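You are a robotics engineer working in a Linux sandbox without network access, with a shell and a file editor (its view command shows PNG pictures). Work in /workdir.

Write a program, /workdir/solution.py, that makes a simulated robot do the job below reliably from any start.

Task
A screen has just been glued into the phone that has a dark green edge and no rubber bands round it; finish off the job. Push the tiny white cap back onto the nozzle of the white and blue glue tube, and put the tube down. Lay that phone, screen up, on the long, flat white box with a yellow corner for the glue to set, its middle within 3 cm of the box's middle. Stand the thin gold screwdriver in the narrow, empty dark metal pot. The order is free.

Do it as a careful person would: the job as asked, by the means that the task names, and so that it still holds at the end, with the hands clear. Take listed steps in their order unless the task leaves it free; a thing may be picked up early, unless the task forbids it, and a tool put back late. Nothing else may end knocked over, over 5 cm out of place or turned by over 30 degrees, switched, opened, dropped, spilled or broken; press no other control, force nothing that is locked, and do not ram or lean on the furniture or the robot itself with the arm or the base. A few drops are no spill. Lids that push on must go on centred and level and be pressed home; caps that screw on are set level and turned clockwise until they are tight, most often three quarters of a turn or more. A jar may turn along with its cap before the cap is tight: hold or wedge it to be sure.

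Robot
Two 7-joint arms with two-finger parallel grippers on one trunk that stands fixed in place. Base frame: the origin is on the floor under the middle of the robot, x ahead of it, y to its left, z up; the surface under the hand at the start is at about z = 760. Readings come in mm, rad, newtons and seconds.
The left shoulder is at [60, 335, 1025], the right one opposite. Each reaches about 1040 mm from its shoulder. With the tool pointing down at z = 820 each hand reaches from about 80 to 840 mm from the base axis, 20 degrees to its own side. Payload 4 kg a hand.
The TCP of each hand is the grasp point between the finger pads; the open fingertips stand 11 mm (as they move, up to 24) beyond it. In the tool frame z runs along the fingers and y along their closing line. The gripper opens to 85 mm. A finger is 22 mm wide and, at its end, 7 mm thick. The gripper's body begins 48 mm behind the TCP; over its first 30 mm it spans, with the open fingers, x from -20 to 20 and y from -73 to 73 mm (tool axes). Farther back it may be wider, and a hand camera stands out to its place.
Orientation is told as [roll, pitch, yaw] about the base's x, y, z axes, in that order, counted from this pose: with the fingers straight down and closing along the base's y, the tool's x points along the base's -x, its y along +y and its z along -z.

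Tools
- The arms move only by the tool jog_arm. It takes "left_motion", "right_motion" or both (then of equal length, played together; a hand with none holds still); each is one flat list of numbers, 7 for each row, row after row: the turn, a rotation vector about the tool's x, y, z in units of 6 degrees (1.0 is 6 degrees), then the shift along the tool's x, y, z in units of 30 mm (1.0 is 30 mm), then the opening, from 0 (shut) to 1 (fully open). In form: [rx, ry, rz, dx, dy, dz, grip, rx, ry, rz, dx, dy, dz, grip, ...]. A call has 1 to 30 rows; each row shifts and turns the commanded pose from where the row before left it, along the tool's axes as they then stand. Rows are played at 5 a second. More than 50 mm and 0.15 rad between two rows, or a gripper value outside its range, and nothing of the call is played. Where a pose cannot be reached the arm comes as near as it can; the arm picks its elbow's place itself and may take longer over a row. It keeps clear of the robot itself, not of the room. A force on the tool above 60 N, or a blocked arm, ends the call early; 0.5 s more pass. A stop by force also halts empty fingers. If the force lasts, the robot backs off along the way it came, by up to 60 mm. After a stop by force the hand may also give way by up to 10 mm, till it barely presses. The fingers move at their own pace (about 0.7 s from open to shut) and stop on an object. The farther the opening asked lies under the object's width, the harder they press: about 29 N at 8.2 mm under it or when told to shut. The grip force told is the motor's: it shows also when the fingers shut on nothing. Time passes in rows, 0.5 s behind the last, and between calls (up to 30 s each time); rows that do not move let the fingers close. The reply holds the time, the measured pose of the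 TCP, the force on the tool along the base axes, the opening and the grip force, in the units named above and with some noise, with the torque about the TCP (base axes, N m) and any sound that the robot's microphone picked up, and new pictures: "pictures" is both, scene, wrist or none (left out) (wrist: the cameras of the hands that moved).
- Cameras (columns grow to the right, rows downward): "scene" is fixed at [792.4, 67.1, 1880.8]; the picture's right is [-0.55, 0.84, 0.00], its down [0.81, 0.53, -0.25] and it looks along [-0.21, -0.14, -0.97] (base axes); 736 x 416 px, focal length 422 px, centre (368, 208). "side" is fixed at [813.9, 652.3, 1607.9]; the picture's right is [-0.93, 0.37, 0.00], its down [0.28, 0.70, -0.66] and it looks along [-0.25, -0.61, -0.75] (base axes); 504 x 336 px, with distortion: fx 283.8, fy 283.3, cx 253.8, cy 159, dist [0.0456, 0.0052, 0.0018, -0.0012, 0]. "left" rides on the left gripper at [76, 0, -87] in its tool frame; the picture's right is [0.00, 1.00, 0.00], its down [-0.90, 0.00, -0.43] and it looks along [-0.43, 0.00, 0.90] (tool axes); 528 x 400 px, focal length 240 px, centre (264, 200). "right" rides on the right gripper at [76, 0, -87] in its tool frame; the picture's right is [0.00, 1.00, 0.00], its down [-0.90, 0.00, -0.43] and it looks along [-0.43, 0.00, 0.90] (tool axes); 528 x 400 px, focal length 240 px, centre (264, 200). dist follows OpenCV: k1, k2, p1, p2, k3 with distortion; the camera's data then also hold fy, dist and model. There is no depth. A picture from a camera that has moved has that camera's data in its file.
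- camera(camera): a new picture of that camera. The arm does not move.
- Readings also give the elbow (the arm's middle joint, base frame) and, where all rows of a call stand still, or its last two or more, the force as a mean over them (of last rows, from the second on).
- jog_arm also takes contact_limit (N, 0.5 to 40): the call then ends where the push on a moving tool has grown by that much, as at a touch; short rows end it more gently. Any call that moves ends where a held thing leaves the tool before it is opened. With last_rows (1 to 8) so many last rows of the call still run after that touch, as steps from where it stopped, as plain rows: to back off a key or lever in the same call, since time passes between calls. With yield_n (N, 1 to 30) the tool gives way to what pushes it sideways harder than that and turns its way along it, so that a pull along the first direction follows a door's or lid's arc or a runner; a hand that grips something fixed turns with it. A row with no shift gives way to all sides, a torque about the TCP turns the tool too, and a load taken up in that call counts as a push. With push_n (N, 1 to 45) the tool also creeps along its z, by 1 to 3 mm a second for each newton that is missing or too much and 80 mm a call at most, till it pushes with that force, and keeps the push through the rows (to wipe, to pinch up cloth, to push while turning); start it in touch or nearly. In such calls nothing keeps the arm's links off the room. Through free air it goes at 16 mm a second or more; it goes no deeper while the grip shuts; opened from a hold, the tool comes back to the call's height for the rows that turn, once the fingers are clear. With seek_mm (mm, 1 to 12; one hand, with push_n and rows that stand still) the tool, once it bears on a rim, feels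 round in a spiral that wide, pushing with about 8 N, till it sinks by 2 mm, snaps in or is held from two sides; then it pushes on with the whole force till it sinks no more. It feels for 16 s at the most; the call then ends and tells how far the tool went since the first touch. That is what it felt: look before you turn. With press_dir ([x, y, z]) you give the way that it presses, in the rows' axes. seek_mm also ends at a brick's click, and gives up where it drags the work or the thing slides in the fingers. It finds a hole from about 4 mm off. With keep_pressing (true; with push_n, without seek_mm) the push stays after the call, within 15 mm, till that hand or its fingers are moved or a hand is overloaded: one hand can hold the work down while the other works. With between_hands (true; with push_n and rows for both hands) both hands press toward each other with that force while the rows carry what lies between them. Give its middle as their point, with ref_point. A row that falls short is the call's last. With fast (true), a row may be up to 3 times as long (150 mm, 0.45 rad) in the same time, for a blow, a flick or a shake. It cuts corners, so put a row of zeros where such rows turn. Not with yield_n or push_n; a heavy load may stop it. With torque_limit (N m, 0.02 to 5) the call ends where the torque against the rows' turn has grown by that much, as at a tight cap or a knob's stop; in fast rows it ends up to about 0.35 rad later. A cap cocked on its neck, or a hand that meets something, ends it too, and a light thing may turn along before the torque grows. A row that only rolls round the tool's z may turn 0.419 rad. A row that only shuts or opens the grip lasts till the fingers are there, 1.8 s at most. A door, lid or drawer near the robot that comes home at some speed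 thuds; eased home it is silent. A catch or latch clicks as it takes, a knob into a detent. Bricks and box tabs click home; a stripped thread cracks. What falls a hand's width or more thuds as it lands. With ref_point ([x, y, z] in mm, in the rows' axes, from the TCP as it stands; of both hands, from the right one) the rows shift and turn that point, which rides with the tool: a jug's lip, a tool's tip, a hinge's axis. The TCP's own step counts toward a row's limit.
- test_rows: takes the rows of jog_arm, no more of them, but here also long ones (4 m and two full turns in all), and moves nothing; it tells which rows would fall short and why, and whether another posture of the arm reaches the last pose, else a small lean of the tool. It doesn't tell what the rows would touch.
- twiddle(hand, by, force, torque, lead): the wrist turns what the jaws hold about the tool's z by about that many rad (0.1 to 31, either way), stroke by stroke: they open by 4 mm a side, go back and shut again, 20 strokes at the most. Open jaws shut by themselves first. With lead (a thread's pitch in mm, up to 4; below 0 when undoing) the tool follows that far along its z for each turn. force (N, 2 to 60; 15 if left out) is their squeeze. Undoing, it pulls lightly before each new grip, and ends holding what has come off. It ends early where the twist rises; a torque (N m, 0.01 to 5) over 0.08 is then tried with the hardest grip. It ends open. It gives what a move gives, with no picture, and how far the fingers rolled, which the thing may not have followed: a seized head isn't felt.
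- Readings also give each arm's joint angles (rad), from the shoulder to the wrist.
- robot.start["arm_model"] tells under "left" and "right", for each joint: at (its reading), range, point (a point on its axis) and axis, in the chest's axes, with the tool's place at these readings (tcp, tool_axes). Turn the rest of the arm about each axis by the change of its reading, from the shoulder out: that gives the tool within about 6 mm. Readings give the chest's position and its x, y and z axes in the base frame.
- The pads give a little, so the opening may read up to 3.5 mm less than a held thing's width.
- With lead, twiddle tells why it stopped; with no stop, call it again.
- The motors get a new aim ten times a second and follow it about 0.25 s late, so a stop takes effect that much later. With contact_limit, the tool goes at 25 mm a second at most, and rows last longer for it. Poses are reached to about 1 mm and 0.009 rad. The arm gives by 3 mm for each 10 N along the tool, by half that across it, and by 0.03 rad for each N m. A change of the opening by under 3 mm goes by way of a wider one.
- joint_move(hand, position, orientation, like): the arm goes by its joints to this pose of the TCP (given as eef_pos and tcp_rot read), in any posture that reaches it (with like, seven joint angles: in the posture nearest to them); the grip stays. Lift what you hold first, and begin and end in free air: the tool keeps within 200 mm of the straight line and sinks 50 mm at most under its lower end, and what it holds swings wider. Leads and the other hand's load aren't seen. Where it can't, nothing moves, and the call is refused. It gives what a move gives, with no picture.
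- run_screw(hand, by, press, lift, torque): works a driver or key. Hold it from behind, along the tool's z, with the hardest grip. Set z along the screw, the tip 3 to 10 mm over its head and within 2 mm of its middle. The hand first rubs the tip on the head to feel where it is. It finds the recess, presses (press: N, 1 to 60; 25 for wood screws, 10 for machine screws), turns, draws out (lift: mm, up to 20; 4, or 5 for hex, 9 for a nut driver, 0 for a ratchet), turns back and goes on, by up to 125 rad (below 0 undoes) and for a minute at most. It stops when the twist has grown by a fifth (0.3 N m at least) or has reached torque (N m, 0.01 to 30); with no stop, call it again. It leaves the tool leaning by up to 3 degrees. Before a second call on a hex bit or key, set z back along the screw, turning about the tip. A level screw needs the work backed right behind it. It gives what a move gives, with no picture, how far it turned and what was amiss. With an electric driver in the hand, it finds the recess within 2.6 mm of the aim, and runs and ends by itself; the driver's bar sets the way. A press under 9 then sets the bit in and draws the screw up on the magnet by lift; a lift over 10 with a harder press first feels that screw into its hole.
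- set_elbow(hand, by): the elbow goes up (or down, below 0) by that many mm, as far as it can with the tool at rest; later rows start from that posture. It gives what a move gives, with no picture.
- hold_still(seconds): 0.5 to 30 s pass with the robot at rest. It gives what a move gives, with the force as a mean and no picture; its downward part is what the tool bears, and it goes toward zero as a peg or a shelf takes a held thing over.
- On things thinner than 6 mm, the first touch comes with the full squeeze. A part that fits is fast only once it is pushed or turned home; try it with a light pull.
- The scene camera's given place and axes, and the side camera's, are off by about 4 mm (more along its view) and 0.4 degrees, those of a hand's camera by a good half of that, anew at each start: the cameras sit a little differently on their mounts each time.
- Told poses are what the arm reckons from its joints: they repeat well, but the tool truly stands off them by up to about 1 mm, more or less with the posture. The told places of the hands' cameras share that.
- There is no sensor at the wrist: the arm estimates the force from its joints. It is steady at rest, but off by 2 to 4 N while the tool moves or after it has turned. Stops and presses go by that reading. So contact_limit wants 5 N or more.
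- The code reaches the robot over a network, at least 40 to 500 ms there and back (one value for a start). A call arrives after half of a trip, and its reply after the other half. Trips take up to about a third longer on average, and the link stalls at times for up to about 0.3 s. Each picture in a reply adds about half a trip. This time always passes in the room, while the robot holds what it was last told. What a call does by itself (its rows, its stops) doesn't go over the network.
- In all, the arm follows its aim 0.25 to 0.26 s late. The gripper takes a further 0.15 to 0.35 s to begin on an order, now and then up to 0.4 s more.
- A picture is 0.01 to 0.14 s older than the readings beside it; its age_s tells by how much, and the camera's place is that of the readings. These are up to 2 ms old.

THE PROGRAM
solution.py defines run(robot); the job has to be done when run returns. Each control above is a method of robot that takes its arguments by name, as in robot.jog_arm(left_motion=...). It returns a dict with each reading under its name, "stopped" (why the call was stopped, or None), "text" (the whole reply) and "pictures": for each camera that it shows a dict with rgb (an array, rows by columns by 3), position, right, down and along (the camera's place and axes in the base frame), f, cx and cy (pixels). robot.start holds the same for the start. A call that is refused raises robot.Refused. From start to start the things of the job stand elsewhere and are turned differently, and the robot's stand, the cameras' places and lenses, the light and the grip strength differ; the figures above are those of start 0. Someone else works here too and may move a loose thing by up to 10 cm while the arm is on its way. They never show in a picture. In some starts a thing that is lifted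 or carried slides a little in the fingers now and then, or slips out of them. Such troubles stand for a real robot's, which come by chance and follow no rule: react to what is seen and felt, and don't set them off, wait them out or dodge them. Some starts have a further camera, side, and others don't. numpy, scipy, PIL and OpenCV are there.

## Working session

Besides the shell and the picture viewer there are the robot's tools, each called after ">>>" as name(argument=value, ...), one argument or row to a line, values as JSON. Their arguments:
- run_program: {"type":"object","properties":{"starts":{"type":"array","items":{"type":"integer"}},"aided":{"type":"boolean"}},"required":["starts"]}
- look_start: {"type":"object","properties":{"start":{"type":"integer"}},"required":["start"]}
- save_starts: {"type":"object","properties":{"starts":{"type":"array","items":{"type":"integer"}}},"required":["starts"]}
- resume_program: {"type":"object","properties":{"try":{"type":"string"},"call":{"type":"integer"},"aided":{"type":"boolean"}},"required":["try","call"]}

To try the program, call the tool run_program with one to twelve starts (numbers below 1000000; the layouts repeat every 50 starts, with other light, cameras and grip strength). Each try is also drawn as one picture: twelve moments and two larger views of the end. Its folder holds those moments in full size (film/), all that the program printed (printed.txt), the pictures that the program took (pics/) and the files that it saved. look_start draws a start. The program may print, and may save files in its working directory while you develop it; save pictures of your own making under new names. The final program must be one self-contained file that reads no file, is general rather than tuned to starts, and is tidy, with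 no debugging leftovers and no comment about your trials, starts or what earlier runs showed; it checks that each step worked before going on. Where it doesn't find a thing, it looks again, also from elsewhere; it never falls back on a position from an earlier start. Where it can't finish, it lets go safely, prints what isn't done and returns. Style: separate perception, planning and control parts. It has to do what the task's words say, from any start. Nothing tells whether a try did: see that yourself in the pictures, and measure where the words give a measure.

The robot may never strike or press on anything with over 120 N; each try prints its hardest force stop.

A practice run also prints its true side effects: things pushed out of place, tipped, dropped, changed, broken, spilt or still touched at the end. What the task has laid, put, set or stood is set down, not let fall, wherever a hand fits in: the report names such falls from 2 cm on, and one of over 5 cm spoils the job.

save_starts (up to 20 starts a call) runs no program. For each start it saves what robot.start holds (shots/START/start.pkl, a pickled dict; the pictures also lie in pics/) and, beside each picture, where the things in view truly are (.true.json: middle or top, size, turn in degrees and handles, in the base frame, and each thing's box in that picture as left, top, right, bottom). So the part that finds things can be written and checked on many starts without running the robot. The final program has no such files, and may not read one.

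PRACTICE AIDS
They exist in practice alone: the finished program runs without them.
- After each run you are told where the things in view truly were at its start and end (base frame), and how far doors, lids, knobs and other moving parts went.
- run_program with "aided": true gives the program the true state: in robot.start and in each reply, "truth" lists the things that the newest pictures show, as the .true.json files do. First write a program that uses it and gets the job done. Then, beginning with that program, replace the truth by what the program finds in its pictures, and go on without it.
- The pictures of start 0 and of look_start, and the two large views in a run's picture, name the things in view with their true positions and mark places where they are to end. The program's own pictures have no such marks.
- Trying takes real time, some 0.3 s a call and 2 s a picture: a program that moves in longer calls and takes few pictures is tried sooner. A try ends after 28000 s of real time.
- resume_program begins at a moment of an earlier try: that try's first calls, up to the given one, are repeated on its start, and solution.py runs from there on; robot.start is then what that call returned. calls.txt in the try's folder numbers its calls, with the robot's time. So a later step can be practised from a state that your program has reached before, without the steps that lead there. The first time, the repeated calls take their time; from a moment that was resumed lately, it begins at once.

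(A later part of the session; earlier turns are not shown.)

```bash
cd /workdir; cat src/00_base.py src/05_things.py src/10_view.py
```

```text
"""Finish a phone repair: cap the glue tube, stand the screwdriver in its pot, lay the phone on its box.

Lengths are in mm and angles in radians. Poses are 4 x 4 matrices, in the base frame unless named otherwise.
The file has four parts: perception, planning, control and the job that strings them together.
"""
import copy
import functools
import itertools
import re
from dataclasses import dataclass, field, replace

import cv2
import numpy as np
from scipy import ndimage, optimize, spatial
from scipy.spatial.transform import Rotation, Slerp

BENCH_Z = 760.0
SIDES = ("left", "right")
OUTWARD = {"left": 1, "right": -1}
X, Y, Z = np.eye(3)
TOOL_DOWN = np.diag([-1.0, 1.0, -1.0])
FULL_GAP = 85.0
CAMERA_MOUNT = np.array([76.0, 0.0, -87.0])
CAMERA_AXIS = np.array([-0.43, 0.0, 0.9])


class Trouble(Exception):
    """A step did not work out."""


class Slip(Trouble):
    """A thing has left the fingers."""

    def __init__(self, thing):
        super().__init__(f"the {thing.name} is not in the fingers")
        self.thing = thing


def unit(v):
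    v = np.asarray(v, float)
    return v / np.linalg.norm(v, axis=-1, keepdims=True)


def turn(axis, angle):
    return Rotation.from_rotvec(unit(axis) * angle).as_matrix()


def turn_vector(rotation):
    return Rotation.from_matrix(rotation).as_rotvec()


def heading(yaw):
    return np.array([np.cos(yaw), np.sin(yaw), 0.0])


def wrap(angle, period=2 * np.pi):
    return (angle + period / 2) % period - period / 2


def frame(position, rotation=np.eye(3)):
    pose = np.eye(4)
    pose[:3, :3], pose[:3, 3] = rotation, position
    return pose


def axes_from(z, x):
    """The rotation with this z axis whose x axis comes nearest to the given one."""
    z = unit(z)
    x = unit(x - z * (x @ z))
    return np.column_stack([x, np.cross(z, x), z])


def shifted(pose, by):
    return frame(pose[:3, 3] + by, pose[:3, :3])


def apply(pose, points):
    return np.asarray(points, float) @ pose[:3, :3].T + pose[:3, 3]


def between(a, b, share):
    step = Rotation.from_rotvec(share * turn_vector(a[:3, :3].T @ b[:3, :3])).as_matrix()
    return frame(a[:3, 3] + share * (b[:3, 3] - a[:3, 3]), a[:3, :3] @ step)


def pose_gap(a, b):
    """Distance and angle between two poses."""
    return np.linalg.norm(a[:3, 3] - b[:3, 3]), np.linalg.norm(turn_vector(a[:3, :3].T @ b[:3, :3]))


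def finger_reach(gap):
    """How far the fingertips stand beyond the TCP at this opening."""
    return float(np.interp(gap, [0, 9, 20, 40, 60, 74.5, 85], [23.9, 24.3, 24.1, 22.6, 19.0, 15.3, 11.0]))


# Length, width and height of each thing. Its x axis runs along its length: to the nozzle, the tip or the mouth.
SIZES = {"tube": (102, 42, 24), "cap": (18, 11, 11), "driver": (100, 8, 8),
         "phone": (158, 74, 8), "box": (190, 95, 18), "pot": (32, 32, 70)}
# A tapering thing lies with its x axis rising by this angle and its middle at this height.
TAPERS = {"tube": (np.radians(6), 8.0), "cap": (np.radians(5), 5.0)}
POT_FLOOR = 3.0


@dataclass
class Thing:
    name: str
    pose: np.ndarray
    size: tuple

    @classmethod
    def lying(cls, name, place, yaw, base=BENCH_Z):
        size, rotation = SIZES[name], turn(Z, yaw)
        height = size[2] / 2
        if name in TAPERS:
            rise, height = TAPERS[name]
            rotation = rotation @ turn(Y, -rise)
        return cls(name, frame([place[0], place[1], base + height], rotation), size)

    @classmethod
    def standing(cls, name, place, yaw=0.0, base=BENCH_Z):
        size = SIZES[name]
        return cls(name, frame([place[0], place[1], base + size[0] / 2], turn(Z, yaw) @ turn(Y, np.pi / 2)), size)

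    def resting(self, place, yaw):
        """The same thing, the same way up, elsewhere on the bench."""
        return (Thing.standing if self.upright else Thing.lying)(self.name, place, yaw)

    def at(self, pose):
        return Thing(self.name, pose, self.size)

    @property
    def centre(self):
        return self.pose[:3, 3]

    @property
    def axis(self):
        return self.pose[:3, 0]

    @property
    def front(self):
        return self.centre + self.axis * self.size[0] / 2

    @property
    def yaw(self):
        return np.arctan2(-self.pose[0, 1], self.pose[1, 1])

    @property
    def upright(self):
        return abs(self.axis[2]) > 0.7

    @property
    def raised(self):
        """Whether it rests, wholly or in part, on something else than the bench."""
        return self.centre[2] > self.resting(self.centre, self.yaw).centre[2] + 0.5

    def corners(self):
        return apply(self.pose, np.array(list(itertools.product((-0.5, 0.5), repeat=3))) * self.size)

    def points(self):
        grid = [np.linspace(-s / 2, s / 2, 2 + int(s / 12)) for s in self.size]
        return apply(self.pose, np.array(list(itertools.product(*grid))))

    def distance(self, points):
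        outside = np.abs((points - self.centre) @ self.pose[:3, :3]) - np.array(self.size) / 2
        return np.linalg.norm(np.maximum(outside, 0), axis=-1) + np.minimum(outside.max(-1), 0)


def cap_seat(tube_pose):
    """The pose of the cap when it sits on the tube."""
    return tube_pose @ frame([(SIZES["tube"][0] + SIZES["cap"][0]) / 2, 0, 0], turn(Z, np.pi))


def hand_parts(gap):
    """The hand as prisms in the tool frame, each given by two rectangles (x from, x to, y from, y to, z).

    The first two are the finger pads.
    """
    tip, half = finger_reach(gap), gap / 2
    knuckle = 46 + 27 * gap / FULL_GAP
    finger = [[(-11, 11, half, half + 7.5, tip), (-11, 11, half, half + 7.5, tip - 38)],
              [(-9, 9, half + 7, half + 12, tip - 9), (-11, 11, half + 7, half + 18, tip - 38)],
              [(-19, 19, half + 2, half + 21, tip - 38), (-20, 20, 8, knuckle, -62)]]
    parts = [[(a, b, s * c, s * d, z) for a, b, c, d, z in part] for part in finger for s in (1, -1)]
    for rectangle, near, far in [((-20, 20, -knuckle, knuckle), -57, -78), ((-34, 34, -34, 34), -78, -310),
                                 ((38, 101, -14, 14), -76, -112), ((38, 87, -48, 48), -137, -165),
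                                 ((-58, -38, -15, 15), -77, -115)]:
        parts.append([(*rectangle, near), (*rectangle, far)])
    return [np.array([[[(x, y, r[4]) for y in r[2:4]] for x in r[:2]] for r in part], float) for part in parts]


# ======================================================================================================
# Perception
# ======================================================================================================

def ramp(values, low, high):
    return np.clip((values - low) / (high - low), 0, 1)


def colour_cues(image):
    """How much each pixel looks like each kind of surface, from 0 to 1, judged against the bench's wood."""
    red, green, blue = np.moveaxis(image, 2, 0)
    # Where the red channel is at its limit, pale yellow is overexposed wood.
    burnt = ramp(red, 242, 252) * ramp(blue / (green + 1), 0.35, 0.45)
    red = red + burnt * np.maximum(2 * green - blue - red, 0)
    warmth, saturation = (red - green) / (red + 12), (red - blue) / (red + 12)
    hue = (green - blue) / np.maximum(red - blue, 10)
    orange = (warmth > 0.18) & (warmth < 0.55) & (saturation > 0.4) & (red > 70)
    wood_level, wood_hue = (np.percentile(red[orange], 65), np.median(hue[orange])) if orange.any() else (200, 0.48)
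    brightness = image.max(2) / wood_level
    dark = 1 - ramp(brightness, 0.3, 0.5)
    cool = 1 - ramp(warmth, 0.08, 0.2)
    gold = ramp(hue - wood_hue, 0.05, 0.17) * ramp(saturation, 0.25, 0.45) * ramp(brightness, 0.2, 0.4)
    wood = (1 - dark) * (1 - cool) * (1 - gold)
    # Thin metal shows by how its colour differs from that of the wood right around it.
    ground = cv2.blur(image * wood[..., None], (41, 41)) / (cv2.blur(wood, (41, 41))[..., None] + 1e-3)
    redder, greener, bluer = np.moveaxis(np.log((image + 15) / (ground + 15)), 2, 0)
    steel = ramp(bluer - greener, 0.06, 0.22)
    return {"dark": dark, "dim": 1 - ramp(brightness, 0.42, 0.62), "wood": wood, "gold": gold,
            "green": ramp((green - np.maximum(red, 0.85 * blue)) / (green + 12), -0.01, 0.12),
            "pale": np.maximum(cool, steel) * ramp(brightness, 0.35, 0.6),
            "metal": ramp(greener - redder, 0.02, 0.08), "brass": ramp(greener - bluer, 0.04, 0.18), "steel": steel}


class View:
    """A picture with its camera. A hand's own fingers are masked in the pictures of its camera."""

    def __init__(self, picture, tool=None, gap=None, mount_error=np.zeros(3)):
        self.tool, self.gap = tool, gap
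        self.position = np.array(picture["position"]) + (0 if tool is None else tool[:3, :3] @ mount_error)
        self.axes = np.array([picture[name] for name in ("right", "down", "along")])
        self.focal = np.array([picture["f"], picture.get("fy", picture["f"])])
        self.centre = np.array([picture["cx"], picture["cy"]]) - 0.5
        self.distortion = picture.get("dist")
        self.image = cv2.GaussianBlur(np.asarray(picture["rgb"], np.float32), (0, 0), 0.6)
        self.cues = colour_cues(self.image)
        self.open = np.ones(self.image.shape[:2], np.float32)
        if tool is not None:
            for part in hand_parts(gap)[:7]:
                cv2.fillConvexPoly(self.open, self.silhouette(apply(tool, part)), 0)

    def silhouette(self, part):
        return np.int32(cv2.convexHull(self.project(part)).round())

    def without(self, things, rims=()):
        """The same view with these things masked, and with the rims of some others."""
        view = copy.copy(self)
        view.open = self.open.copy()
        for thing, filled_in in [(thing, True) for thing in things] + [(thing, False) for thing in rims]:
            for part in shape_of(thing):
                if ((part - self.position) @ self.axes[2]).min() > 5:
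                    cv2.polylines(view.open, [self.silhouette(part)], True, 0, 4 if filled_in else 5)
                    if filled_in:
                        cv2.fillConvexPoly(view.open, self.silhouette(part), 0)
        return view

    def project(self, points):
        """The pixels of points, one row for each."""
        local = (np.reshape(points, (-1, 3)) - self.position) @ self.axes.T
        x, y = (local[:, :2] / np.maximum(local[:, 2:], 1)).T
        if self.distortion is not None:
            k1, k2, p1, p2, k3 = self.distortion
            r2 = np.minimum(x * x + y * y, 2)
            radial = 1 + r2 * (k1 + r2 * (k2 + r2 * k3))
            x, y = (x * radial + 2 * p1 * x * y + p2 * (r2 + 2 * x * x),
                    y * radial + 2 * p2 * x * y + p1 * (r2 + 2 * y * y))
        return np.float32(np.clip(np.column_stack([x, y]) * self.focal + self.centre, -1e4, 1e4))

    def outline(self, parts, hidden_by=()):
        """Points on the outline of convex parts as seen from here, with their outward normals in the picture.

        The parts merge with each other and with those that they are hidden by, unless that is None.
        """
        hulls = []
        for part in (*parts, *(hidden_by or ())):
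            pixels = self.project(part)
            order = cv2.convexHull(pixels, returnPoints=False)[:, 0]
            hulls.append((np.reshape(part, (-1, 3))[order], pixels[order]))
        points, normals = [], []
        for k, (corners, pixels) in enumerate(hulls[:len(parts)]):
            steps = np.roll(pixels, -1, 0) - pixels
            lengths = np.linalg.norm(steps, axis=1) + 1e-6
            stations = np.arange(0.5, lengths.sum(), max(1.5, lengths.sum() / 120))
            side = np.searchsorted(np.cumsum(lengths), stations).clip(0, len(steps) - 1)
            share = 1 - (np.cumsum(lengths)[side] - stations) / lengths[side]
            found = corners[side] + (np.roll(corners, -1, 0) - corners)[side] * share[:, None]
            others = [other for j, (_, other) in enumerate(hulls) if j != k and hidden_by is not None]
            free = np.array([all(cv2.pointPolygonTest(other, pixel.tolist(), True) < -1 for other in others)
                             for pixel in self.project(found)], bool)
            points.append(found[free])
            normals.append((steps[:, ::-1] * [1, -1] / lengths[:, None])[side][free])
        return np.vstack(points), np.vstack(normals)

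    def edge_strength(self, pixels, normals, offsets):
        """How much it looks like the edge of a thing at each offset along each normal, from 0 to 1."""
        def along(image, shift):
            return sample(image, pixels[:, None] + normals[:, None] * (offsets + shift)[:, None])

        inner, outer = along(self.image, -1), along(self.image, 1)
        contrast = np.linalg.norm(outer - inner, axis=2) / (np.linalg.norm(outer + inner, axis=2) / 2 + 60)
        wood, dark = (along(self.cues[cue], 2) - along(self.cues[cue], -2) for cue in ("wood", "dark"))
        return contrast / (contrast + 0.3) * (0.4 + 0.6 * np.maximum(wood, -dark).clip(0))


def sample(image, pixels, outside=cv2.BORDER_REPLICATE):
    return cv2.remap(image, np.float32(pixels), None, cv2.INTER_LINEAR, borderMode=outside)


def fit_outline(parts, pose, views, twists, stiffness=0.01, hidden_by=()):
    """The pose at which the outline of the parts lies best on edges in the views, and how well it does, from 0 to 1.

    Each twist is a way in which the pose may be off, as far as it may: a shift and a turn about the pose's origin.
    """
    twists, total, quality = np.array(twists, float), np.zeros(len(twists)), 0.0
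    grid = np.array(list(itertools.product(np.linspace(-1, 1, 11 if len(twists) < 4 else 7), repeat=len(twists))))
    for scale in (1.0, 0.5, 0.25, 0.1):
        scores, count = np.zeros(len(grid)), 10
        for view in views:
            points, normals = view.outline([apply(pose, part) for part in parts], hidden_by)
            pixels = view.project(points)
            if len(points):
                around = pixels[:, None] + normals[:, None] * np.array([[-2], [2]])
                keep = sample(view.open, around, cv2.BORDER_CONSTANT).min(1) > 0.9
                points, normals, pixels = points[keep], normals[keep], pixels[keep]
            if not len(points):
                continue
            motions = [twist[:3] + np.cross(twist[3:], points - pose[:3, 3]) for twist in twists * scale]
            rates = np.array([((view.project(points + motion / 10) - pixels) * normals).sum(1) * 10 for motion in motions])
            reach = int(np.abs(rates).sum(0).max() * 4) + 12
            strength = view.edge_strength(pixels, normals, np.arange(-reach, reach + 1) / 4)
            strength = ndimage.gaussian_filter1d(strength, 1 + np.abs(rates).mean() / 2, axis=1)
            scores += strength[np.arange(len(points)), np.rint(grid @ rates * 4).astype(int) + reach].sum(1)
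            count += len(points)
        best = np.argmax(scores / count - stiffness * ((total + grid * scale) ** 2).sum(1))
        step, quality = grid[best] * scale @ twists, scores[best] / count
        total += grid[best] * scale
        pose = frame(pose[:3, 3] + step[:3], Rotation.from_rotvec(step[3:]).as_matrix() @ pose[:3, :3])
    return pose, quality


def twists(shifts=(), turns=()):
    return [[*shift, 0, 0, 0] for shift in shifts] + [[0, 0, 0, *axis] for axis in turns]


def mount_error(shots):
    """How far a hand's camera sits from its told place, in the tool frame, as shown by where its open fingers appear.

    Each shot is a picture with the pose of the tool.
    """
    views = [View({**picture, "position": apply(np.linalg.inv(tool), picture["position"]),
                   **{name: picture[name] @ tool[:3, :3] for name in ("right", "down", "along")}})
             for picture, tool in shots]
    pad = np.array([(x * width, y, z) for width, z in ((9.4, 10.3), (11.3, -27.2)) for x in (-1, 1) for y in (42.5, 50.3)])
    pose, _ = fit_outline([pad, pad * [1, -1, 1]], np.eye(4), views, twists(8 * np.eye(3)),
                          hidden_by=hand_parts(FULL_GAP)[2:6])
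    return -pose[:3, 3]
```

```bash
cd /workdir; cat src/11_shapes.py src/12_eyes.py
```

```text
def lathe(*stations):
    """A convex part, from its cross-sections along x: (x, radius) or (x, half width, half height)."""
    angles = np.linspace(0, 2 * np.pi, 20, endpoint=False)
    return np.array([(x, radii[0] * np.cos(a), radii[-1] * np.sin(a)) for x, *radii in stations for a in angles])


def slab(size, rounding):
    """A flat convex part with rounded corners."""
    angles = (np.arange(24) + 0.5) * np.pi / 12
    around = np.column_stack([np.cos(angles), np.sin(angles)])
    rim = np.sign(around) * (np.array(size[:2]) / 2 - rounding) + around * rounding
    return np.array([(*corner, z * size[2] / 2) for corner in rim for z in (-1, 1)])


SHAPES = {
    "tube": [lathe((-51, 21.8, 0.8), (36, 14.5, 12), (42, 5)), lathe((42, 4.5), (51, 4.5)), lathe((51, 0.7), (63, 0.7))],
    "cap": [lathe((9, 5.5), (2, 5), (-7.6, 2.1))],
    "driver": [lathe((-50, 2), (-48, 3.6), (12, 3.6), (20, 2)), lathe((20, 1.3), (50, 1.3))],
    "phone": [slab((*SIZES["phone"][:2], 2), 9)],
    "box": [slab(SIZES["box"], 0.5)],
    "pot": [lathe((-35, 16), (35, 16))[:, ::-1]],
}
# How far the outline of each thing is slid along and across it, and turned, when it is fitted to pictures.
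LEEWAYS = {"tube": (8, 8, 0.13), "cap": (4, 4, 0.45), "driver": (2, 5, 0.08),
           "phone": (12, 12, 0.12), "box": (12, 12, 0.1), "pot": (5, 5, 0)}


def shape_of(thing):
    return [apply(thing.pose, part) for part in SHAPES[thing.name]] if thing.name in SHAPES else [thing.corners()]


def area(xs, ys):
    return np.array(list(itertools.product(xs, ys)), float)


def filled(length, width):
    return area(*(np.linspace(-extent / 2, extent / 2, 2 + extent // 3) for extent in (length, width)))


def around(*corners):
    """Points along the polygon with these corners and their mirror images across the x axis."""
    loop = np.array([*corners, *[(x, -y) for x, y in corners[::-1]], corners[0]], float)
    return np.vstack([np.linspace(a, b, 2 + int(np.linalg.norm(b - a) / 3)) for a, b in zip(loop, loop[1:])])


def rings(*radii):
    return np.array([radius * heading(angle)[:2] for radius in radii for angle in np.arange(16) * np.pi / 8])


TUBE_BODY = np.array([(x, share * (16 - x / 16)) for x in range(-47, 37, 4) for share in (-0.9, -0.45, 0, 0.45, 0.9)])
# What tells each thing: (cue, whether it is there, at which height, at which points seen from above).
# Half of the first mark has to be in sight.
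MARKS = {
    "box": [("wood", False, 18, filled(180, 87)), ("pale", True, 18, around((-91, 43), (91, 43))),
            ("wood", True, 9, around((-107, 60), (107, 60)))],
    "phone": [("wood", False, 8, filled(150, 66)), ("dark", True, 8, around((-73, 32), (73, 32))),
              ("dark", False, 4, around((-87, 45), (87, 45)))],
    "phone's edge": [("green", True, 7, around((-78, 36.5), (78, 36.5))), ("dark", True, 8, filled(150, 66)),
                     ("green", False, 4, around((-89, 47), (89, 47)))],
    "tube": [("pale", True, 11, TUBE_BODY), ("pale", False, 8, around((-57, 28), (36, 22), (52, 10)))],
    "pot": [("dim", True, 3, rings(5, 11)), ("dim", True, 35, rings(5, 11)), ("wood", False, 70, rings(7, 13)),
            ("dark", False, 0, rings(25))],
    "driver": [("brass", True, 4, area(range(-46, 16), (-3, 3))), ("brass", False, 4, area(range(24, 50), (-3, 3))),
               ("metal", True, 4, area(range(-48, 49), [0])), ("metal", False, 4, around((-57, 8), (57, 8))),
               ("steel", True, 4, area(range(23, 48), [0])),
               ("steel", False, 4, around((-57, 4), (18, 4), (22, 7), (57, 7)))],
    "cap": [("pale", True, 5, rings(0.5, 2.5)), ("pale", False, 4, rings(14))],
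}


class Chart:
    """The colour cues of several views, laid onto level planes over a part of the bench. Rows run along x."""

    STEP = 2.0

    def __init__(self, views, low, high, near_edge=None):
        self.views, self.layers = views, {}
        self.places = np.stack(np.meshgrid(*[np.arange(a, b, self.STEP) for a, b in zip(low, high)], indexing="ij"), -1)
        self.inset = np.full(self.places.shape[:2], np.inf)
        if near_edge:
            self.inset = Bench.DEPTH / 2 - np.abs(self.places[..., 0] - near_edge - Bench.DEPTH / 2)
        self.on_wood = self.inset > 2

    def readings(self, cue, height):
        """What each view shows of a cue, and how much that counts: 1 for the nearest, 0 beyond the wood."""
        points = np.dstack([self.places, np.full(self.on_wood.shape, BENCH_Z + height)])
        values, nearness, seen = [], [], []
        for view in self.views:
            pixels = view.project(points).reshape(self.places.shape)
            values.append(sample(view.cues[cue], pixels))
            nearness.append(np.linalg.norm(points - view.position, axis=2) ** -3)
            seen.append(sample(view.open, pixels, cv2.BORDER_CONSTANT) * self.on_wood)
        return np.array(values), nearness / np.max(nearness, 0) * seen

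    def layer(self, cue, height):
        """The mean of a cue over the views, weighted by how well it is known, and that weight."""
        if (cue, height) not in self.layers:
            values, weights = self.readings(cue, height)
            total = np.maximum(weights.sum(0), 0.9)
            self.layers[cue, height] = np.float32([(values * weights).sum(0), weights.sum(0)] / total)
        return self.layers[cue, height]

    def match(self, name, yaw, base):
        """How well a thing's marks agree with the views at each place, from 0 to 1."""
        shares, least_seen = [], 0.9 if name == "cap" else 0.55
        for cue, present, height, points in MARKS[name]:
            cells = np.rint(points @ turn(Z, yaw)[:2, :2].T / self.STEP).astype(int)
            half = np.abs(cells).max(0)
            kernel = np.zeros(2 * half + 1, np.float32)
            np.add.at(kernel, tuple((cells + half).T), 1 / len(cells))
            value, known = self.layer(cue, base + height)
            agreeing, seen = (cv2.filter2D(image, -1, kernel, borderType=cv2.BORDER_CONSTANT)
                              for image in (value if present else known - value, known))
            shares.append((agreeing + 0.02) / (seen + 0.04) if shares else agreeing / np.maximum(seen, least_seen))
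        return np.prod(np.maximum(shares, 0), 0) ** (2 / len(shares))

    def candidates(self, name, yaws, bases, bias):
        """The places, apart from each other, where a thing's marks agree best, as (place, yaw, agreement)."""
        scores = np.max([[self.match(name, yaw, base) for yaw in yaws] for base in bases], 0)
        best = (scores.max(0) + bias) * (self.on_wood & (self.inset > (14 if name == "pot" else 6)))
        while True:
            row, column = np.unravel_index(best.argmax(), best.shape)
            yield self.places[row, column], yaws[scores[:, row, column].argmax()], best[row, column]
            best[np.linalg.norm(self.places - self.places[row, column], axis=2) < SIZES[name][0] / 4 + 12] = 0

    def patches(self, spread):
        """The patches where the wood is covered in all views, as glare does not do, each with its box.

        A spread over 1 bridges small gaps.
        """
        wood, weights = self.readings("wood", 5)
        counted = weights > 0.2
        covered = ((ndimage.minimum_filter(wood, (1, spread, spread)) < 0.5) | ~counted).all(0) & counted.any(0)
        labels, count = ndimage.label(covered & ndimage.binary_erosion(self.on_wood, iterations=4))
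        for label in range(1, count + 1):
            centre, extents, angle = cv2.minAreaRect(np.float32(self.places[labels == label]))
            height = 12 if min(extents) < 50 else 30
            yield labels == label, Thing("clutter", frame([*centre, BENCH_Z + height / 2], turn(Z, np.radians(angle))),
                                         (extents[0] + 5, extents[1] + 5, height))

    def larger_than(self, size):
        """The places that are covered by something clearly larger than this."""
        cells = [cells for cells, box in self.patches(3) if max(box.size) > size[0] + 27 or min(box.size[:2]) > size[1] + 24]
        return ndimage.binary_dilation(np.any([*cells, np.zeros_like(self.on_wood)], 0))


def settled(thing, support, margin):
    """A thing that rests on the bench, raised and tilted as far as it overlaps a support that is grown by a margin."""
    points = filled(*((2, 2) if thing.name == "cap" else thing.size[:2])) @ turn(Z, thing.yaw)[:2, :2].T
    over = support.distance(np.insert(points + thing.centre[:2], 2, support.centre[2], 1)) < margin
    if not over.any():
        return thing
    heights = over * (support.corners()[:, 2].max() - BENCH_Z)
    rise, *slope = optimize.linprog([1, 0, 0], -np.insert(points, 0, 1, 1), -heights, bounds=(None, None)).x
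    tilt = axes_from([-slope[0], -slope[1], 1], X)
    return thing.at(frame(thing.centre + Z * rise, tilt @ thing.pose[:3, :3]))


def refined(thing, views):
    """The thing, slid and turned a little so that its outline fits the views, and how well it then does."""
    along, across, swing = LEEWAYS[thing.name]
    ahead = heading(thing.yaw)
    ways = twists([ahead * along, np.cross(Z, ahead) * across], [Z * swing] if swing and not thing.upright else [])
    pose, quality = fit_outline(SHAPES[thing.name], thing.pose, views, ways)
    return thing.at(pose), quality


def partly_hidden(thing, views):
    """The refined thing, which may lie well off along its length since one of its ends was not seen."""
    fits = [refined(thing.at(shifted(thing.pose, thing.axis * by)), views) for by in (0, -20, 20)]
    return max(fits, key=lambda fit: fit[1])[0]


def resting_fits(flat, support, views):
    """Yields the refined thing as it would lie on the bench, and as it would lie on or against a support."""
    fit = refined(flat, views)
    if not (support and settled(fit[0], support, -2.5).raised):
        yield fit
    if support and (raised := settled(flat, support, 5)).raised:
        for margin in (2, 0.5):
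            raised = refined(raised, views)[0]
            raised = settled(flat.resting(raised.centre, raised.yaw), support, margin)
        yield refined(raised, views)


def postures(name, place, yaw):
    """The ways in which a thing may rest on the bench where its marks were found."""
    if name == "cap":
        return [Thing.standing(name, place)] + [Thing.lying(name, place, k * np.pi / 4) for k in range(8)]
    reversed_too = [Thing.lying(name, place - 10 * heading(yaw)[:2], yaw + np.pi)] if name == "tube" else []
    return [Thing.lying(name, place, yaw)] + reversed_too


def phone_beyond(views, far_edge):
    """The phone if its middle lies on the dark glass beyond the wood, where only its green edge shows; else None."""
    chart = Chart(views, (far_edge - 200, -500), (far_edge + 220, 560))
    yaws = np.radians(np.arange(0, 180, 2.5))
    scores = np.array([chart.match("phone's edge", yaw, 0) for yaw in yaws])
    best, *cell = np.unravel_index(scores.argmax(), scores.shape)
    phone = Thing.lying("phone", chart.places[tuple(cell)], yaws[best])
    NOTE("beyond", phone, scores.max())
    return phone if scores.max() > 0.25 and phone.centre[0] > far_edge - 6 else None


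def cue_at(views, cue, points, benefit=0.0):
    """The mean of a cue over those of the points that are in sight, in which nearer views count for more.

    As a benefit of the doubt, so many further points may be taken to show it.
    """
    total, seen = benefit, benefit + 1e-6
    for view in views:
        pixels = view.project(points)[None]
        nearness = (150 / np.linalg.norm(points - view.position, axis=1)) ** 3
        weights = sample(view.open, pixels, cv2.BORDER_CONSTANT) * nearness
        total, seen = total + (weights * sample(view.cues[cue], pixels)).sum(), seen + weights.sum()
    return total / seen


def cap_is_on(tube, views, expected):
    """Whether the nozzle ends in something pale that is wider than its needle."""
    def pale(aside):
        return cue_at(views, "pale", apply(tube.pose, np.insert(area(range(55, 62), (-aside, aside)), 2, 0, 1)))

    NOTE("on", tube, pale(3.5), pale(11))
    return pale(3.5) - pale(11) > (0.36 if expected else 0.46)


def driver_is_in(pot, views):
    """Whether a handle, as warm in colour as gold or wood, leans out of the pot in some direction."""
    foot = pot.centre - Z * pot.size[2] / 2
    handles = [foot + Z * POT_FLOOR + np.outer(range(76, 98), unit(Z + heading(yaw) * slope)) - heading(yaw) * back
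               for yaw in np.radians(range(0, 360, 15)) for slope, back in ((0.05, 0), (0.15, 0), (0.25, 6), (0.33, 12))]
    NOTE("in", pot, max(cue_at(views, "gold", handle) + cue_at(views, "wood", handle) for handle in handles), 0)
    return max(cue_at(views, "gold", handle) + cue_at(views, "wood", handle) for handle in handles) > 0.4


class Eyes:
    """Finds the things in pictures and keeps the Bench up to date with what a survey shows."""

    # The yaws, in degrees, at which each thing is looked for.
    YAWS = {"box": range(0, 180, 5), "phone": range(0, 180, 5), "tube": range(0, 360, 8), "pot": [0],
            "driver": range(0, 360, 4), "cap": [0]}
    # The least agreement of its marks, and the least quality of its outline, at which a thing counts as seen.
    LEAST = {"box": (0.45, 0.2), "phone": (0.45, 0.2), "tube": (0.45, 0.2), "pot": (0.45, 0.15),
             "driver": (0.48, 0.1), "cap": (0.65, 0.17)}
    # What each thing may have come to lie on.
    SUPPORTS = {"phone": "box", "tube": "phone", "driver": "phone", "cap": "phone"}

    def __init__(self, bench):
        self.bench = bench
        self.mount_errors = {}
        self.misses = []

    def view(self, side, picture, tool, gap=FULL_GAP):
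        return View(picture, tool, gap, self.mount_errors[side])

    def find_near_edge(self, views):
        chart = Chart(views, (350, -300), (1100, 300))
        wood, known = chart.layer("wood", 0)
        profile = (2 * wood - known).sum(1) / np.maximum(known.sum(1), 50)
        band = np.ones(15)
        template = np.concatenate([-band, band, np.full(int(Bench.DEPTH / 2) - 2 * len(band), 0.2), band, -band])
        self.bench.near_edge = chart.places[np.correlate(profile, template).argmax() + len(band), 0, 0] - 1

    def search(self, name, chart, support):
        """The thing where it fits best, or None. The place where it was last seen has the benefit of a doubt."""
        best, most, before = None, 0.0, self.bench.things.get(name)
        bases = [0, support.size[2]] if support and name == "phone" else [0]
        aside = -np.interp(np.abs(chart.places[..., 1]), [350, 550, 620], [0, 0.12, 0.6])
        candidates = chart.candidates(name, np.radians(self.YAWS[name]), bases, aside)
        for place, yaw, agreement in itertools.islice(candidates, 6 if name == "cap" else 3):
            for flat in postures(name, place, yaw) if agreement > self.LEAST[name][0] else ():
                for thing, quality in resting_fits(flat, support, chart.views):
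                    NOTE(name, thing, agreement, quality)
                    familiar = before and np.linalg.norm(place - before.centre[:2]) < 12
                    score = agreement ** 3 * quality * (0.6 if self.was_missed(thing) else 1.5 if familiar else 1)
                    if quality > self.LEAST[name][1] and score > most:
                        best, most = thing, score
        return best

    def chart(self, views, things, support=None):
        """The chart of the bench with these things masked, and only the rim of the one that is a support."""
        known, edge = [thing for thing in things.values() if thing is not support], self.bench.near_edge
        if self.bench.capped and "tube" in things:
            known.append(Thing("cap", cap_seat(things["tube"].pose), SIZES["cap"]))
        return Chart([view.without(known, [support] if support else []) for view in views],
                     (edge - 50, -670), (edge + Bench.DEPTH + 50, 670), edge)

    def find(self, name, views, things):
        """A thing, beside or on those that have been found before it, or None."""
        support, far_edge = things.get(self.SUPPORTS.get(name)), self.bench.near_edge + Bench.DEPTH
        chart = self.chart(views, things, support)
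        if name in ("driver", "cap"):
            chart.on_wood &= ~self.chart(views, things).larger_than(SIZES[name])
        thing = self.search(name, chart, support)
        if name == "phone" and not (thing and (thing.raised or thing.centre[0] < far_edge - 15)):
            return phone_beyond(chart.views, far_edge) or thing
        return thing

    def survey(self, shots):
        """Finds everything anew. The shots of each side are pictures, with the poses of the wide open hand."""
        for side in shots.keys() - self.mount_errors.keys():
            self.mount_errors[side] = mount_error(shots[side])
        views = [self.view(side, *shot) for side in shots for shot in shots[side]]
        self.find_near_edge(views)
        bench, things = self.bench, {}
        for name in self.YAWS:
            if {"cap": bench.capped, "driver": bench.potted}.get(name) or not (thing := self.find(name, views, things)):
                continue
            if name == "phone" and "box" in things and things["box"].distance(thing.points()).min() < 15:
                things["box"] = partly_hidden(things["box"], [view.without([thing]) for view in views])
                thing = self.find(name, views, things) or thing
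            if name == "tube":
                bench.capped = cap_is_on(thing, views, bench.capped)
            things[name] = thing
        bench.things = things
        bench.clutter = [box for _, box in self.chart(views, things).patches(1) if max(box.size) > 28 and min(box.size) > 10]

    def was_missed(self, thing):
        """Whether a close look has once failed to find the thing at this place."""
        return any(miss.name == thing.name and np.linalg.norm(miss.centre - thing.centre) < 15 for miss in self.misses)

    def find_again(self, thing, view):
        """The thing as it now lies if a close look shows it about where it was, else None."""
        reach, middle = thing.size[0] / 2, thing.centre[:2]
        chart = Chart([view], middle - 2 * reach - 20, middle + 2 * reach + 20, self.bench.near_edge)
        away = np.linalg.norm(chart.places - middle, axis=2)
        base = thing.centre[2] - thing.resting(middle, 0).centre[2]
        place, _, agreement = next(chart.candidates(thing.name, thing.yaw + np.radians([0, -4, 4]), [base],
                                                    np.where(away < reach, -0.002 * away, -1)))
        if np.linalg.norm(place - middle) > 12 or agreement < self.LEAST[thing.name][0]:
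            NOTE(thing.name, thing, agreement, 0, np.linalg.norm(place - middle))
            self.misses.append(thing)
            return None
        guesses = {1.15: [thing, thing.at(shifted(thing.pose, [*place - middle, 0]))]}
        if thing.name == "cap":
            guesses[1.0] = [other.at(shifted(other.pose, Z * base)) for other in postures("cap", place, 0)]
        fits = [(quality * trust, found) for trust in guesses
                for found, quality in (refined(guess, [view]) for guess in guesses[trust])]
        quality, found = max(fits, key=lambda fit: fit[0])
        NOTE(thing.name, found, agreement, quality, np.linalg.norm(place - middle), fits)
        return found

    def is_still_there(self, thing, view):
        """Whether the pot or the box, of which little is in sight, shows where it was.

        A survey that has found it there again after such a doubt has the last word.
        """
        cue, _, height, points = MARKS[thing.name][1]
        points = np.insert(points, 2, height - thing.size[2] / 2, 1)
        if thing.name == "pot":
            points = np.vstack([points + Z * up for up in (0, 12, 24, 32)])
        NOTE(thing.name, thing, cue_at([view], cue, apply(thing.pose, points), 4), refined(thing, [view])[1], 0)
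        if cue_at([view], cue, apply(thing.pose, points), benefit=4) > 0.55 or self.was_missed(thing):
            return True
        self.misses.append(thing)
        return False


def find_held(thing, tool, views):
    """A held thing as it now sits in the fingers, which keep it centred while it may slide and turn between them."""
    x, y, z = tool[:3, :3].T
    pivot = frame(apply(tool, [0, 0, 15]), thing.pose[:3, :3])
    offset = np.linalg.inv(pivot) @ thing.pose
    if thing.name == "cap":
        # A cone is squeezed out along its axis.
        ways = twists([8 * thing.axis, 2 * y], [0.05 * y])
    else:
        ways = twists([5 * x, 5 * z, 2 * y], [0.1 * y] + [0.08 * z] * (thing.name == "tube"))
    pose, quality = fit_outline([apply(offset, part) for part in SHAPES[thing.name]], pivot, views, ways)
    NOTE(thing.name, thing.at(pose @ offset), quality)
    if quality < (0.16 if thing.name == "cap" else 0.11):
        return thing
    return thing.at(shifted(pose, y * (y @ (pivot - pose)[:3, 3])) @ offset)


def sight_nozzle(tube, view):
    """The tube, shifted across the line of sight to where the camera of the hand with the cap shows its nozzle."""
    across = axes_from(tube.front - view.position, view.axes[0])[:, :2].T
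    parts = [*SHAPES["tube"], lathe((50.9, 4.5), (51, 4.5))]
    pose, quality = fit_outline(parts, tube.pose, [view], twists(5 * across), hidden_by=None)
    NOTE("nozzle", tube, quality, *across @ (pose - tube.pose)[:3, 3])
    return tube.at(pose) if quality > 0.15 else tube
```

```bash
cd /workdir; cat src/18_bench.py src/20_kin.py src/30_control.py
```

```text
@dataclass
class Bench:
    """What is known of the bench: the x of its near edge, the job's things and other things."""
    near_edge: float = 0.0
    things: dict = field(default_factory=dict)
    clutter: list = field(default_factory=list)
    capped: bool = False
    potted: bool = False
    DEPTH = 272.0

    def __getitem__(self, name):
        if name not in self.things:
            raise Trouble(f"the {name} was not found")
        return self.things[name]

    @property
    def missing(self):
        stowed = {"cap": self.capped, "driver": self.potted}
        return [name for name in SIZES if name not in self.things and not stowed.get(name)]

    def distance(self, points, ignore=()):
        others = [thing for name, thing in self.things.items() if name not in ignore] + self.clutter
        if self.potted and "pot" in self.things:
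            others.append(Thing("handle", shifted(self["pot"].pose, Z * 53), (48, 48, 36)))
        return min([np.inf] + [thing.distance(points).min() for thing in others])

    def has_room(self, thing, space, margin=28.0):
        """Whether a thing would lie this far from all others and, with a margin, that far within the bench."""
        points = thing.points()
        depth = points[:, 0] - self.near_edge
        inside = depth.min() > 22 and (not margin or depth.max() < self.DEPTH - margin)
        return inside and self.distance(points, [thing.name]) > space


# ======================================================================================================
# Planning
# ======================================================================================================

class Kinematics:
    """Forward and inverse kinematics of one arm, for many poses at once."""

    REST = np.array([0.0, 0.8, 0.0, 1.1, 0.0, 1.2, 0.0])
    LEAST_BEND = 0.33

    def __init__(self, model, chest):
        self.at = np.array(model["at"])
        self.limits = np.array(model["range"])
        self.limits[3, 0] = self.LEAST_BEND - 0.1
        self.points = apply(chest, model["point"])
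        self.axes = unit(np.array(model["axis"]) @ chest[:3, :3].T)
        tool_axes = np.array(model["tool_axes"])
        self.tool = chest @ frame(model["tcp"], axes_from(tool_axes[2], tool_axes[0]))
        self.shoulder = self.points[1]

    def forward(self, joints):
        """Tool poses, and the points and axes of the joints, for rows of joint angles."""
        moved = np.tile(np.eye(4), (len(joints), 1, 1))
        points, axes = [], []
        for point, axis, angles in zip(self.points, self.axes, (joints - self.at).T):
            points.append(moved[:, :3, :3] @ point + moved[:, :3, 3])
            axes.append(moved[:, :3, :3] @ axis)
            step = np.tile(np.eye(4), (len(joints), 1, 1))
            step[:, :3, :3] = Rotation.from_rotvec(np.outer(angles, axis)).as_matrix()
            step[:, :3, 3] = point - step[:, :3, :3] @ point
            moved = moved @ step
        return moved @ self.tool, np.stack(points, 1), np.stack(axes, 1)

    def solve(self, targets):
        """Joint angles with the elbow up, and how far they stay from their limits (below 0: out of reach)."""
        targets = np.asarray(targets).reshape(-1, 4, 4)
        joints = np.tile(self.REST, (len(targets), 1))
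        for _ in range(30):
            tool, points, axes = self.forward(joints)
            error = np.hstack([(targets[:, :3, 3] - tool[:, :3, 3]) / 300,
                               turn_vector(targets[:, :3, :3] @ tool[:, :3, :3].transpose(0, 2, 1))])
            jacobian = np.concatenate([np.cross(axes, tool[:, None, :3, 3] - points) / 300, axes], 2)
            normal = jacobian @ jacobian.transpose(0, 2, 1) + np.diag([1e-4, 1e-4, 1, 1e-4, 1e-4, 1e-4, 1e-4])
            pull = (jacobian @ error[:, :, None])[:, :, 0]
            pull[:, 2] -= joints[:, 2]
            step = np.linalg.solve(normal, pull[:, :, None])[:, :, 0]
            step /= np.maximum(1, np.abs(step[:, :6]).max(1, keepdims=True) / 0.4)
            joints += step
            joints[:, :6] = np.clip(joints[:, :6], *self.limits[:6].T)
            joints[:, 6] = wrap(joints[:, 6])
        margin = np.minimum(joints - self.limits[:, 0], self.limits[:, 1] - joints).min(1) - 0.1
        margin[np.linalg.norm(error, axis=1) > 0.004] = -1
        return joints, margin

    def yaw_between(self, start, end):
        """The turn about the vertical that the tool makes when the joints go straight from start to end."""
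        tool = self.forward(np.linspace(start, end, 25))[0][:, :3, :3]
        return turn_vector(tool[1:] @ tool[:-1].transpose(0, 2, 1))[:, 2].sum()


def straight_path(start, end, yaw_hint=0.0):
    """Poses along a straight line, turning about the vertical in the sense that is nearest to the hint."""
    _, _, qz, qw = Rotation.from_matrix(end[:3, :3] @ start[:3, :3].T).as_quat()
    yaw = yaw_hint + wrap(2 * np.arctan2(qz, qw) - yaw_hint)
    lean = turn_vector(turn(Z, -yaw) @ end[:3, :3] @ start[:3, :3].T)
    way = end[:3, 3] - start[:3, 3]
    count = 1 + int(max(np.linalg.norm(way) / 30, np.hypot(yaw, np.linalg.norm(lean)) / 0.13))
    return [frame(start[:3, 3] + way * s, turn(Z, yaw * s) @ Rotation.from_rotvec(lean * s).as_matrix() @ start[:3, :3])
            for s in np.linspace(0, 1, count + 1)]


def timed(path, step):
    """The path as runs of up to 30 rows, each of which speeds up and slows down gently, and tilts the tool little."""
    gaps = np.array([pose_gap(a, b) for a, b in zip(path, path[1:])])
    progress = np.concatenate([[0], np.cumsum(np.maximum(gaps[:, 0] / step, gaps[:, 1] / 0.13) + 1e-6)])
    turning = Slerp(progress, Rotation.from_matrix(np.array(path)[:, :3, :3]))
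    tilt = np.linalg.norm(np.diff(np.array(path)[:, :3, 2], axis=0), axis=1).sum()
    bounds = np.linspace(0, progress[-1], 2 + int(max(progress[-1] / 25, tilt / 0.75)))
    runs = []
    for first, last in zip(bounds, bounds[1:]):
        count = int(np.ceil(last - first + min(3, 2 * np.sqrt(last - first))))
        speeds = np.minimum(np.minimum(np.arange(count), np.arange(count)[::-1]) + 1, 4)
        stations = np.minimum(first + (last - first) * np.cumsum([*speeds, 0]) / speeds.sum(), last)
        places = np.column_stack([np.interp(stations, progress, row) for row in np.array(path)[:, :3, 3].T])
        runs.append([frame(*pose) for pose in zip(places, turning(stations).as_matrix())])
    return runs


# ======================================================================================================
# Control
# ======================================================================================================

class Hand:
    """One arm with its gripper. It keeps track of the commanded pose, from which the robot counts its rows."""

    def __init__(self, rig, side):
        self.rig, self.side = rig, side
        self.aim = self.pose
        self.opening = FULL_GAP
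        self.load = None

    def reading(self, name):
        return self.rig.readings[f"{self.side}_{name}"]

    @property
    def pose(self):
        rotation = Rotation.from_euler("xyz", self.reading("tcp_rot")).as_matrix() @ TOOL_DOWN
        return frame(self.reading("eef_pos"), rotation)

    @property
    def gap(self):
        return self.reading("finger_gap")

    @property
    def joints(self):
        return np.array(self.reading("joint angles"))

    @property
    def held(self):
        """The thing in the fingers, in the base frame."""
        return self.load.at(self.pose @ self.load.pose)

    @held.setter
    def held(self, thing):
        self.load = thing.at(np.linalg.inv(self.pose) @ thing.pose)

    @property
    def grasp(self):
        return Grasp(self.side, self.pose, self.held, 0.0)

    def is_at(self, pose, within):
        distance, angle = pose_gap(self.pose, pose)
        return distance < within and angle < within / 100

    def play(self, poses, **options):
        """Plays one run of rows. Returns whether it went on to its end."""
        rows = []
        for before, after in zip([self.aim] + poses, poses):
            step = np.linalg.inv(before) @ after
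            rows += [*turn_vector(step[:3, :3]) / np.radians(6), *step[:3, 3] / 30, self.opening / FULL_GAP]
        reply = self.rig.call("jog_arm", pictures="none", **{f"{self.side}_motion": np.array(rows).tolist()}, **options)
        if not reply["stopped"] and not self.is_at(poses[-1], 2.5):
            self.rig.call("hold_still", seconds=0.5)
        ended = not reply["stopped"] and ("contact_limit" in options or self.is_at(poses[-1], 8))
        self.aim = poses[-1] if ended else self.pose
        self.rig.check_loads()
        return ended

    def follow(self, path, step=40.0):
        """Follows a path through free air, where any standing error shows how the commanded pose really lies."""
        for run in timed([self.aim] + path, step):
            ended = self.play(run)
            self.tuck_elbow()
            if not ended:
                return False
        self.aim = between(self.aim, self.pose, 0.3 if self.is_at(self.aim, 1.5) else 0.8)
        return True

    def tuck_elbow(self):
        """Raises the elbow if it has swung out and down, where it could meet the wall."""
        _, y, z = self.reading("elbow")
        if OUTWARD[self.side] * y > 490 and z < 1300 and abs(self.joints[2]) > 0.8:
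            self.rig.call("set_elbow", hand=self.side, by=150)
            self.rig.check_loads()

    def move(self, target, step=25.0):
        for _ in range(2):
            if not self.follow([target], step):
                raise Trouble(f"the {self.side} arm was held up")
            if self.is_at(target, 1.5):
                return

    def feel(self, target, limit=8.0, step=8.0):
        """Moves slowly until the target is reached or something is touched. Returns whether it touched."""
        return not all(self.play(run, contact_limit=limit) for run in timed([self.aim, target], step))

    def set_opening(self, gap):
        self.opening = gap
        self.play([self.aim] * 3)

    def release(self):
        opening, self.load = GRIPS[self.load.name].opening, None
        self.set_opening(opening)

    def change_posture(self, target):
        """Goes to a pose by the joints, ending with the elbow up. Returns whether there was a way."""
        angles = Rotation.from_matrix(target[:3, :3] @ TOOL_DOWN).as_euler("xyz")
        joints = self.rig.kinematics[self.side].solve(target)[0][0]
        try:
            self.rig.call("joint_move", hand=self.side, position=target[:3, 3].tolist(),
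                          orientation=angles.tolist(), like=joints.tolist())
        except Trouble:
            return False
        self.aim = self.pose
        self.rig.check_loads()
        return True


class Rig:
    """The link to the robot, with its latest readings."""

    def __init__(self, robot):
        self.robot, self.readings, self.sounds = robot, dict(robot.start), []
        chest = frame(robot.start["chest position"], np.array(robot.start["chest axes"]).T)
        self.kinematics = {side: Kinematics(robot.start["arm_model"][side], chest) for side in SIDES}
        self.hands = {side: Hand(self, side) for side in SIDES}

    def call(self, control, **arguments):
        try:
            reply = getattr(self.robot, control)(**arguments)
        except self.robot.Refused as refusal:
            raise Trouble(f"{control} was refused ({refusal})") from refusal
        self.readings.update(reply)
        self.sounds += re.findall(r"\w+", str(reply.get("heard", "")))
        if reply.get("stopped"):
            for hand in self.hands.values():
                hand.aim = hand.pose
        return reply

    def check_loads(self):
        for hand in self.hands.values():
            if hand.load and hand.gap < GRIPS[hand.load.name].least:
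                thing, hand.load = hand.held, None
                raise Slip(thing)

    def picture(self, camera):
        return self.call("camera", camera=camera)["pictures"][camera]
```

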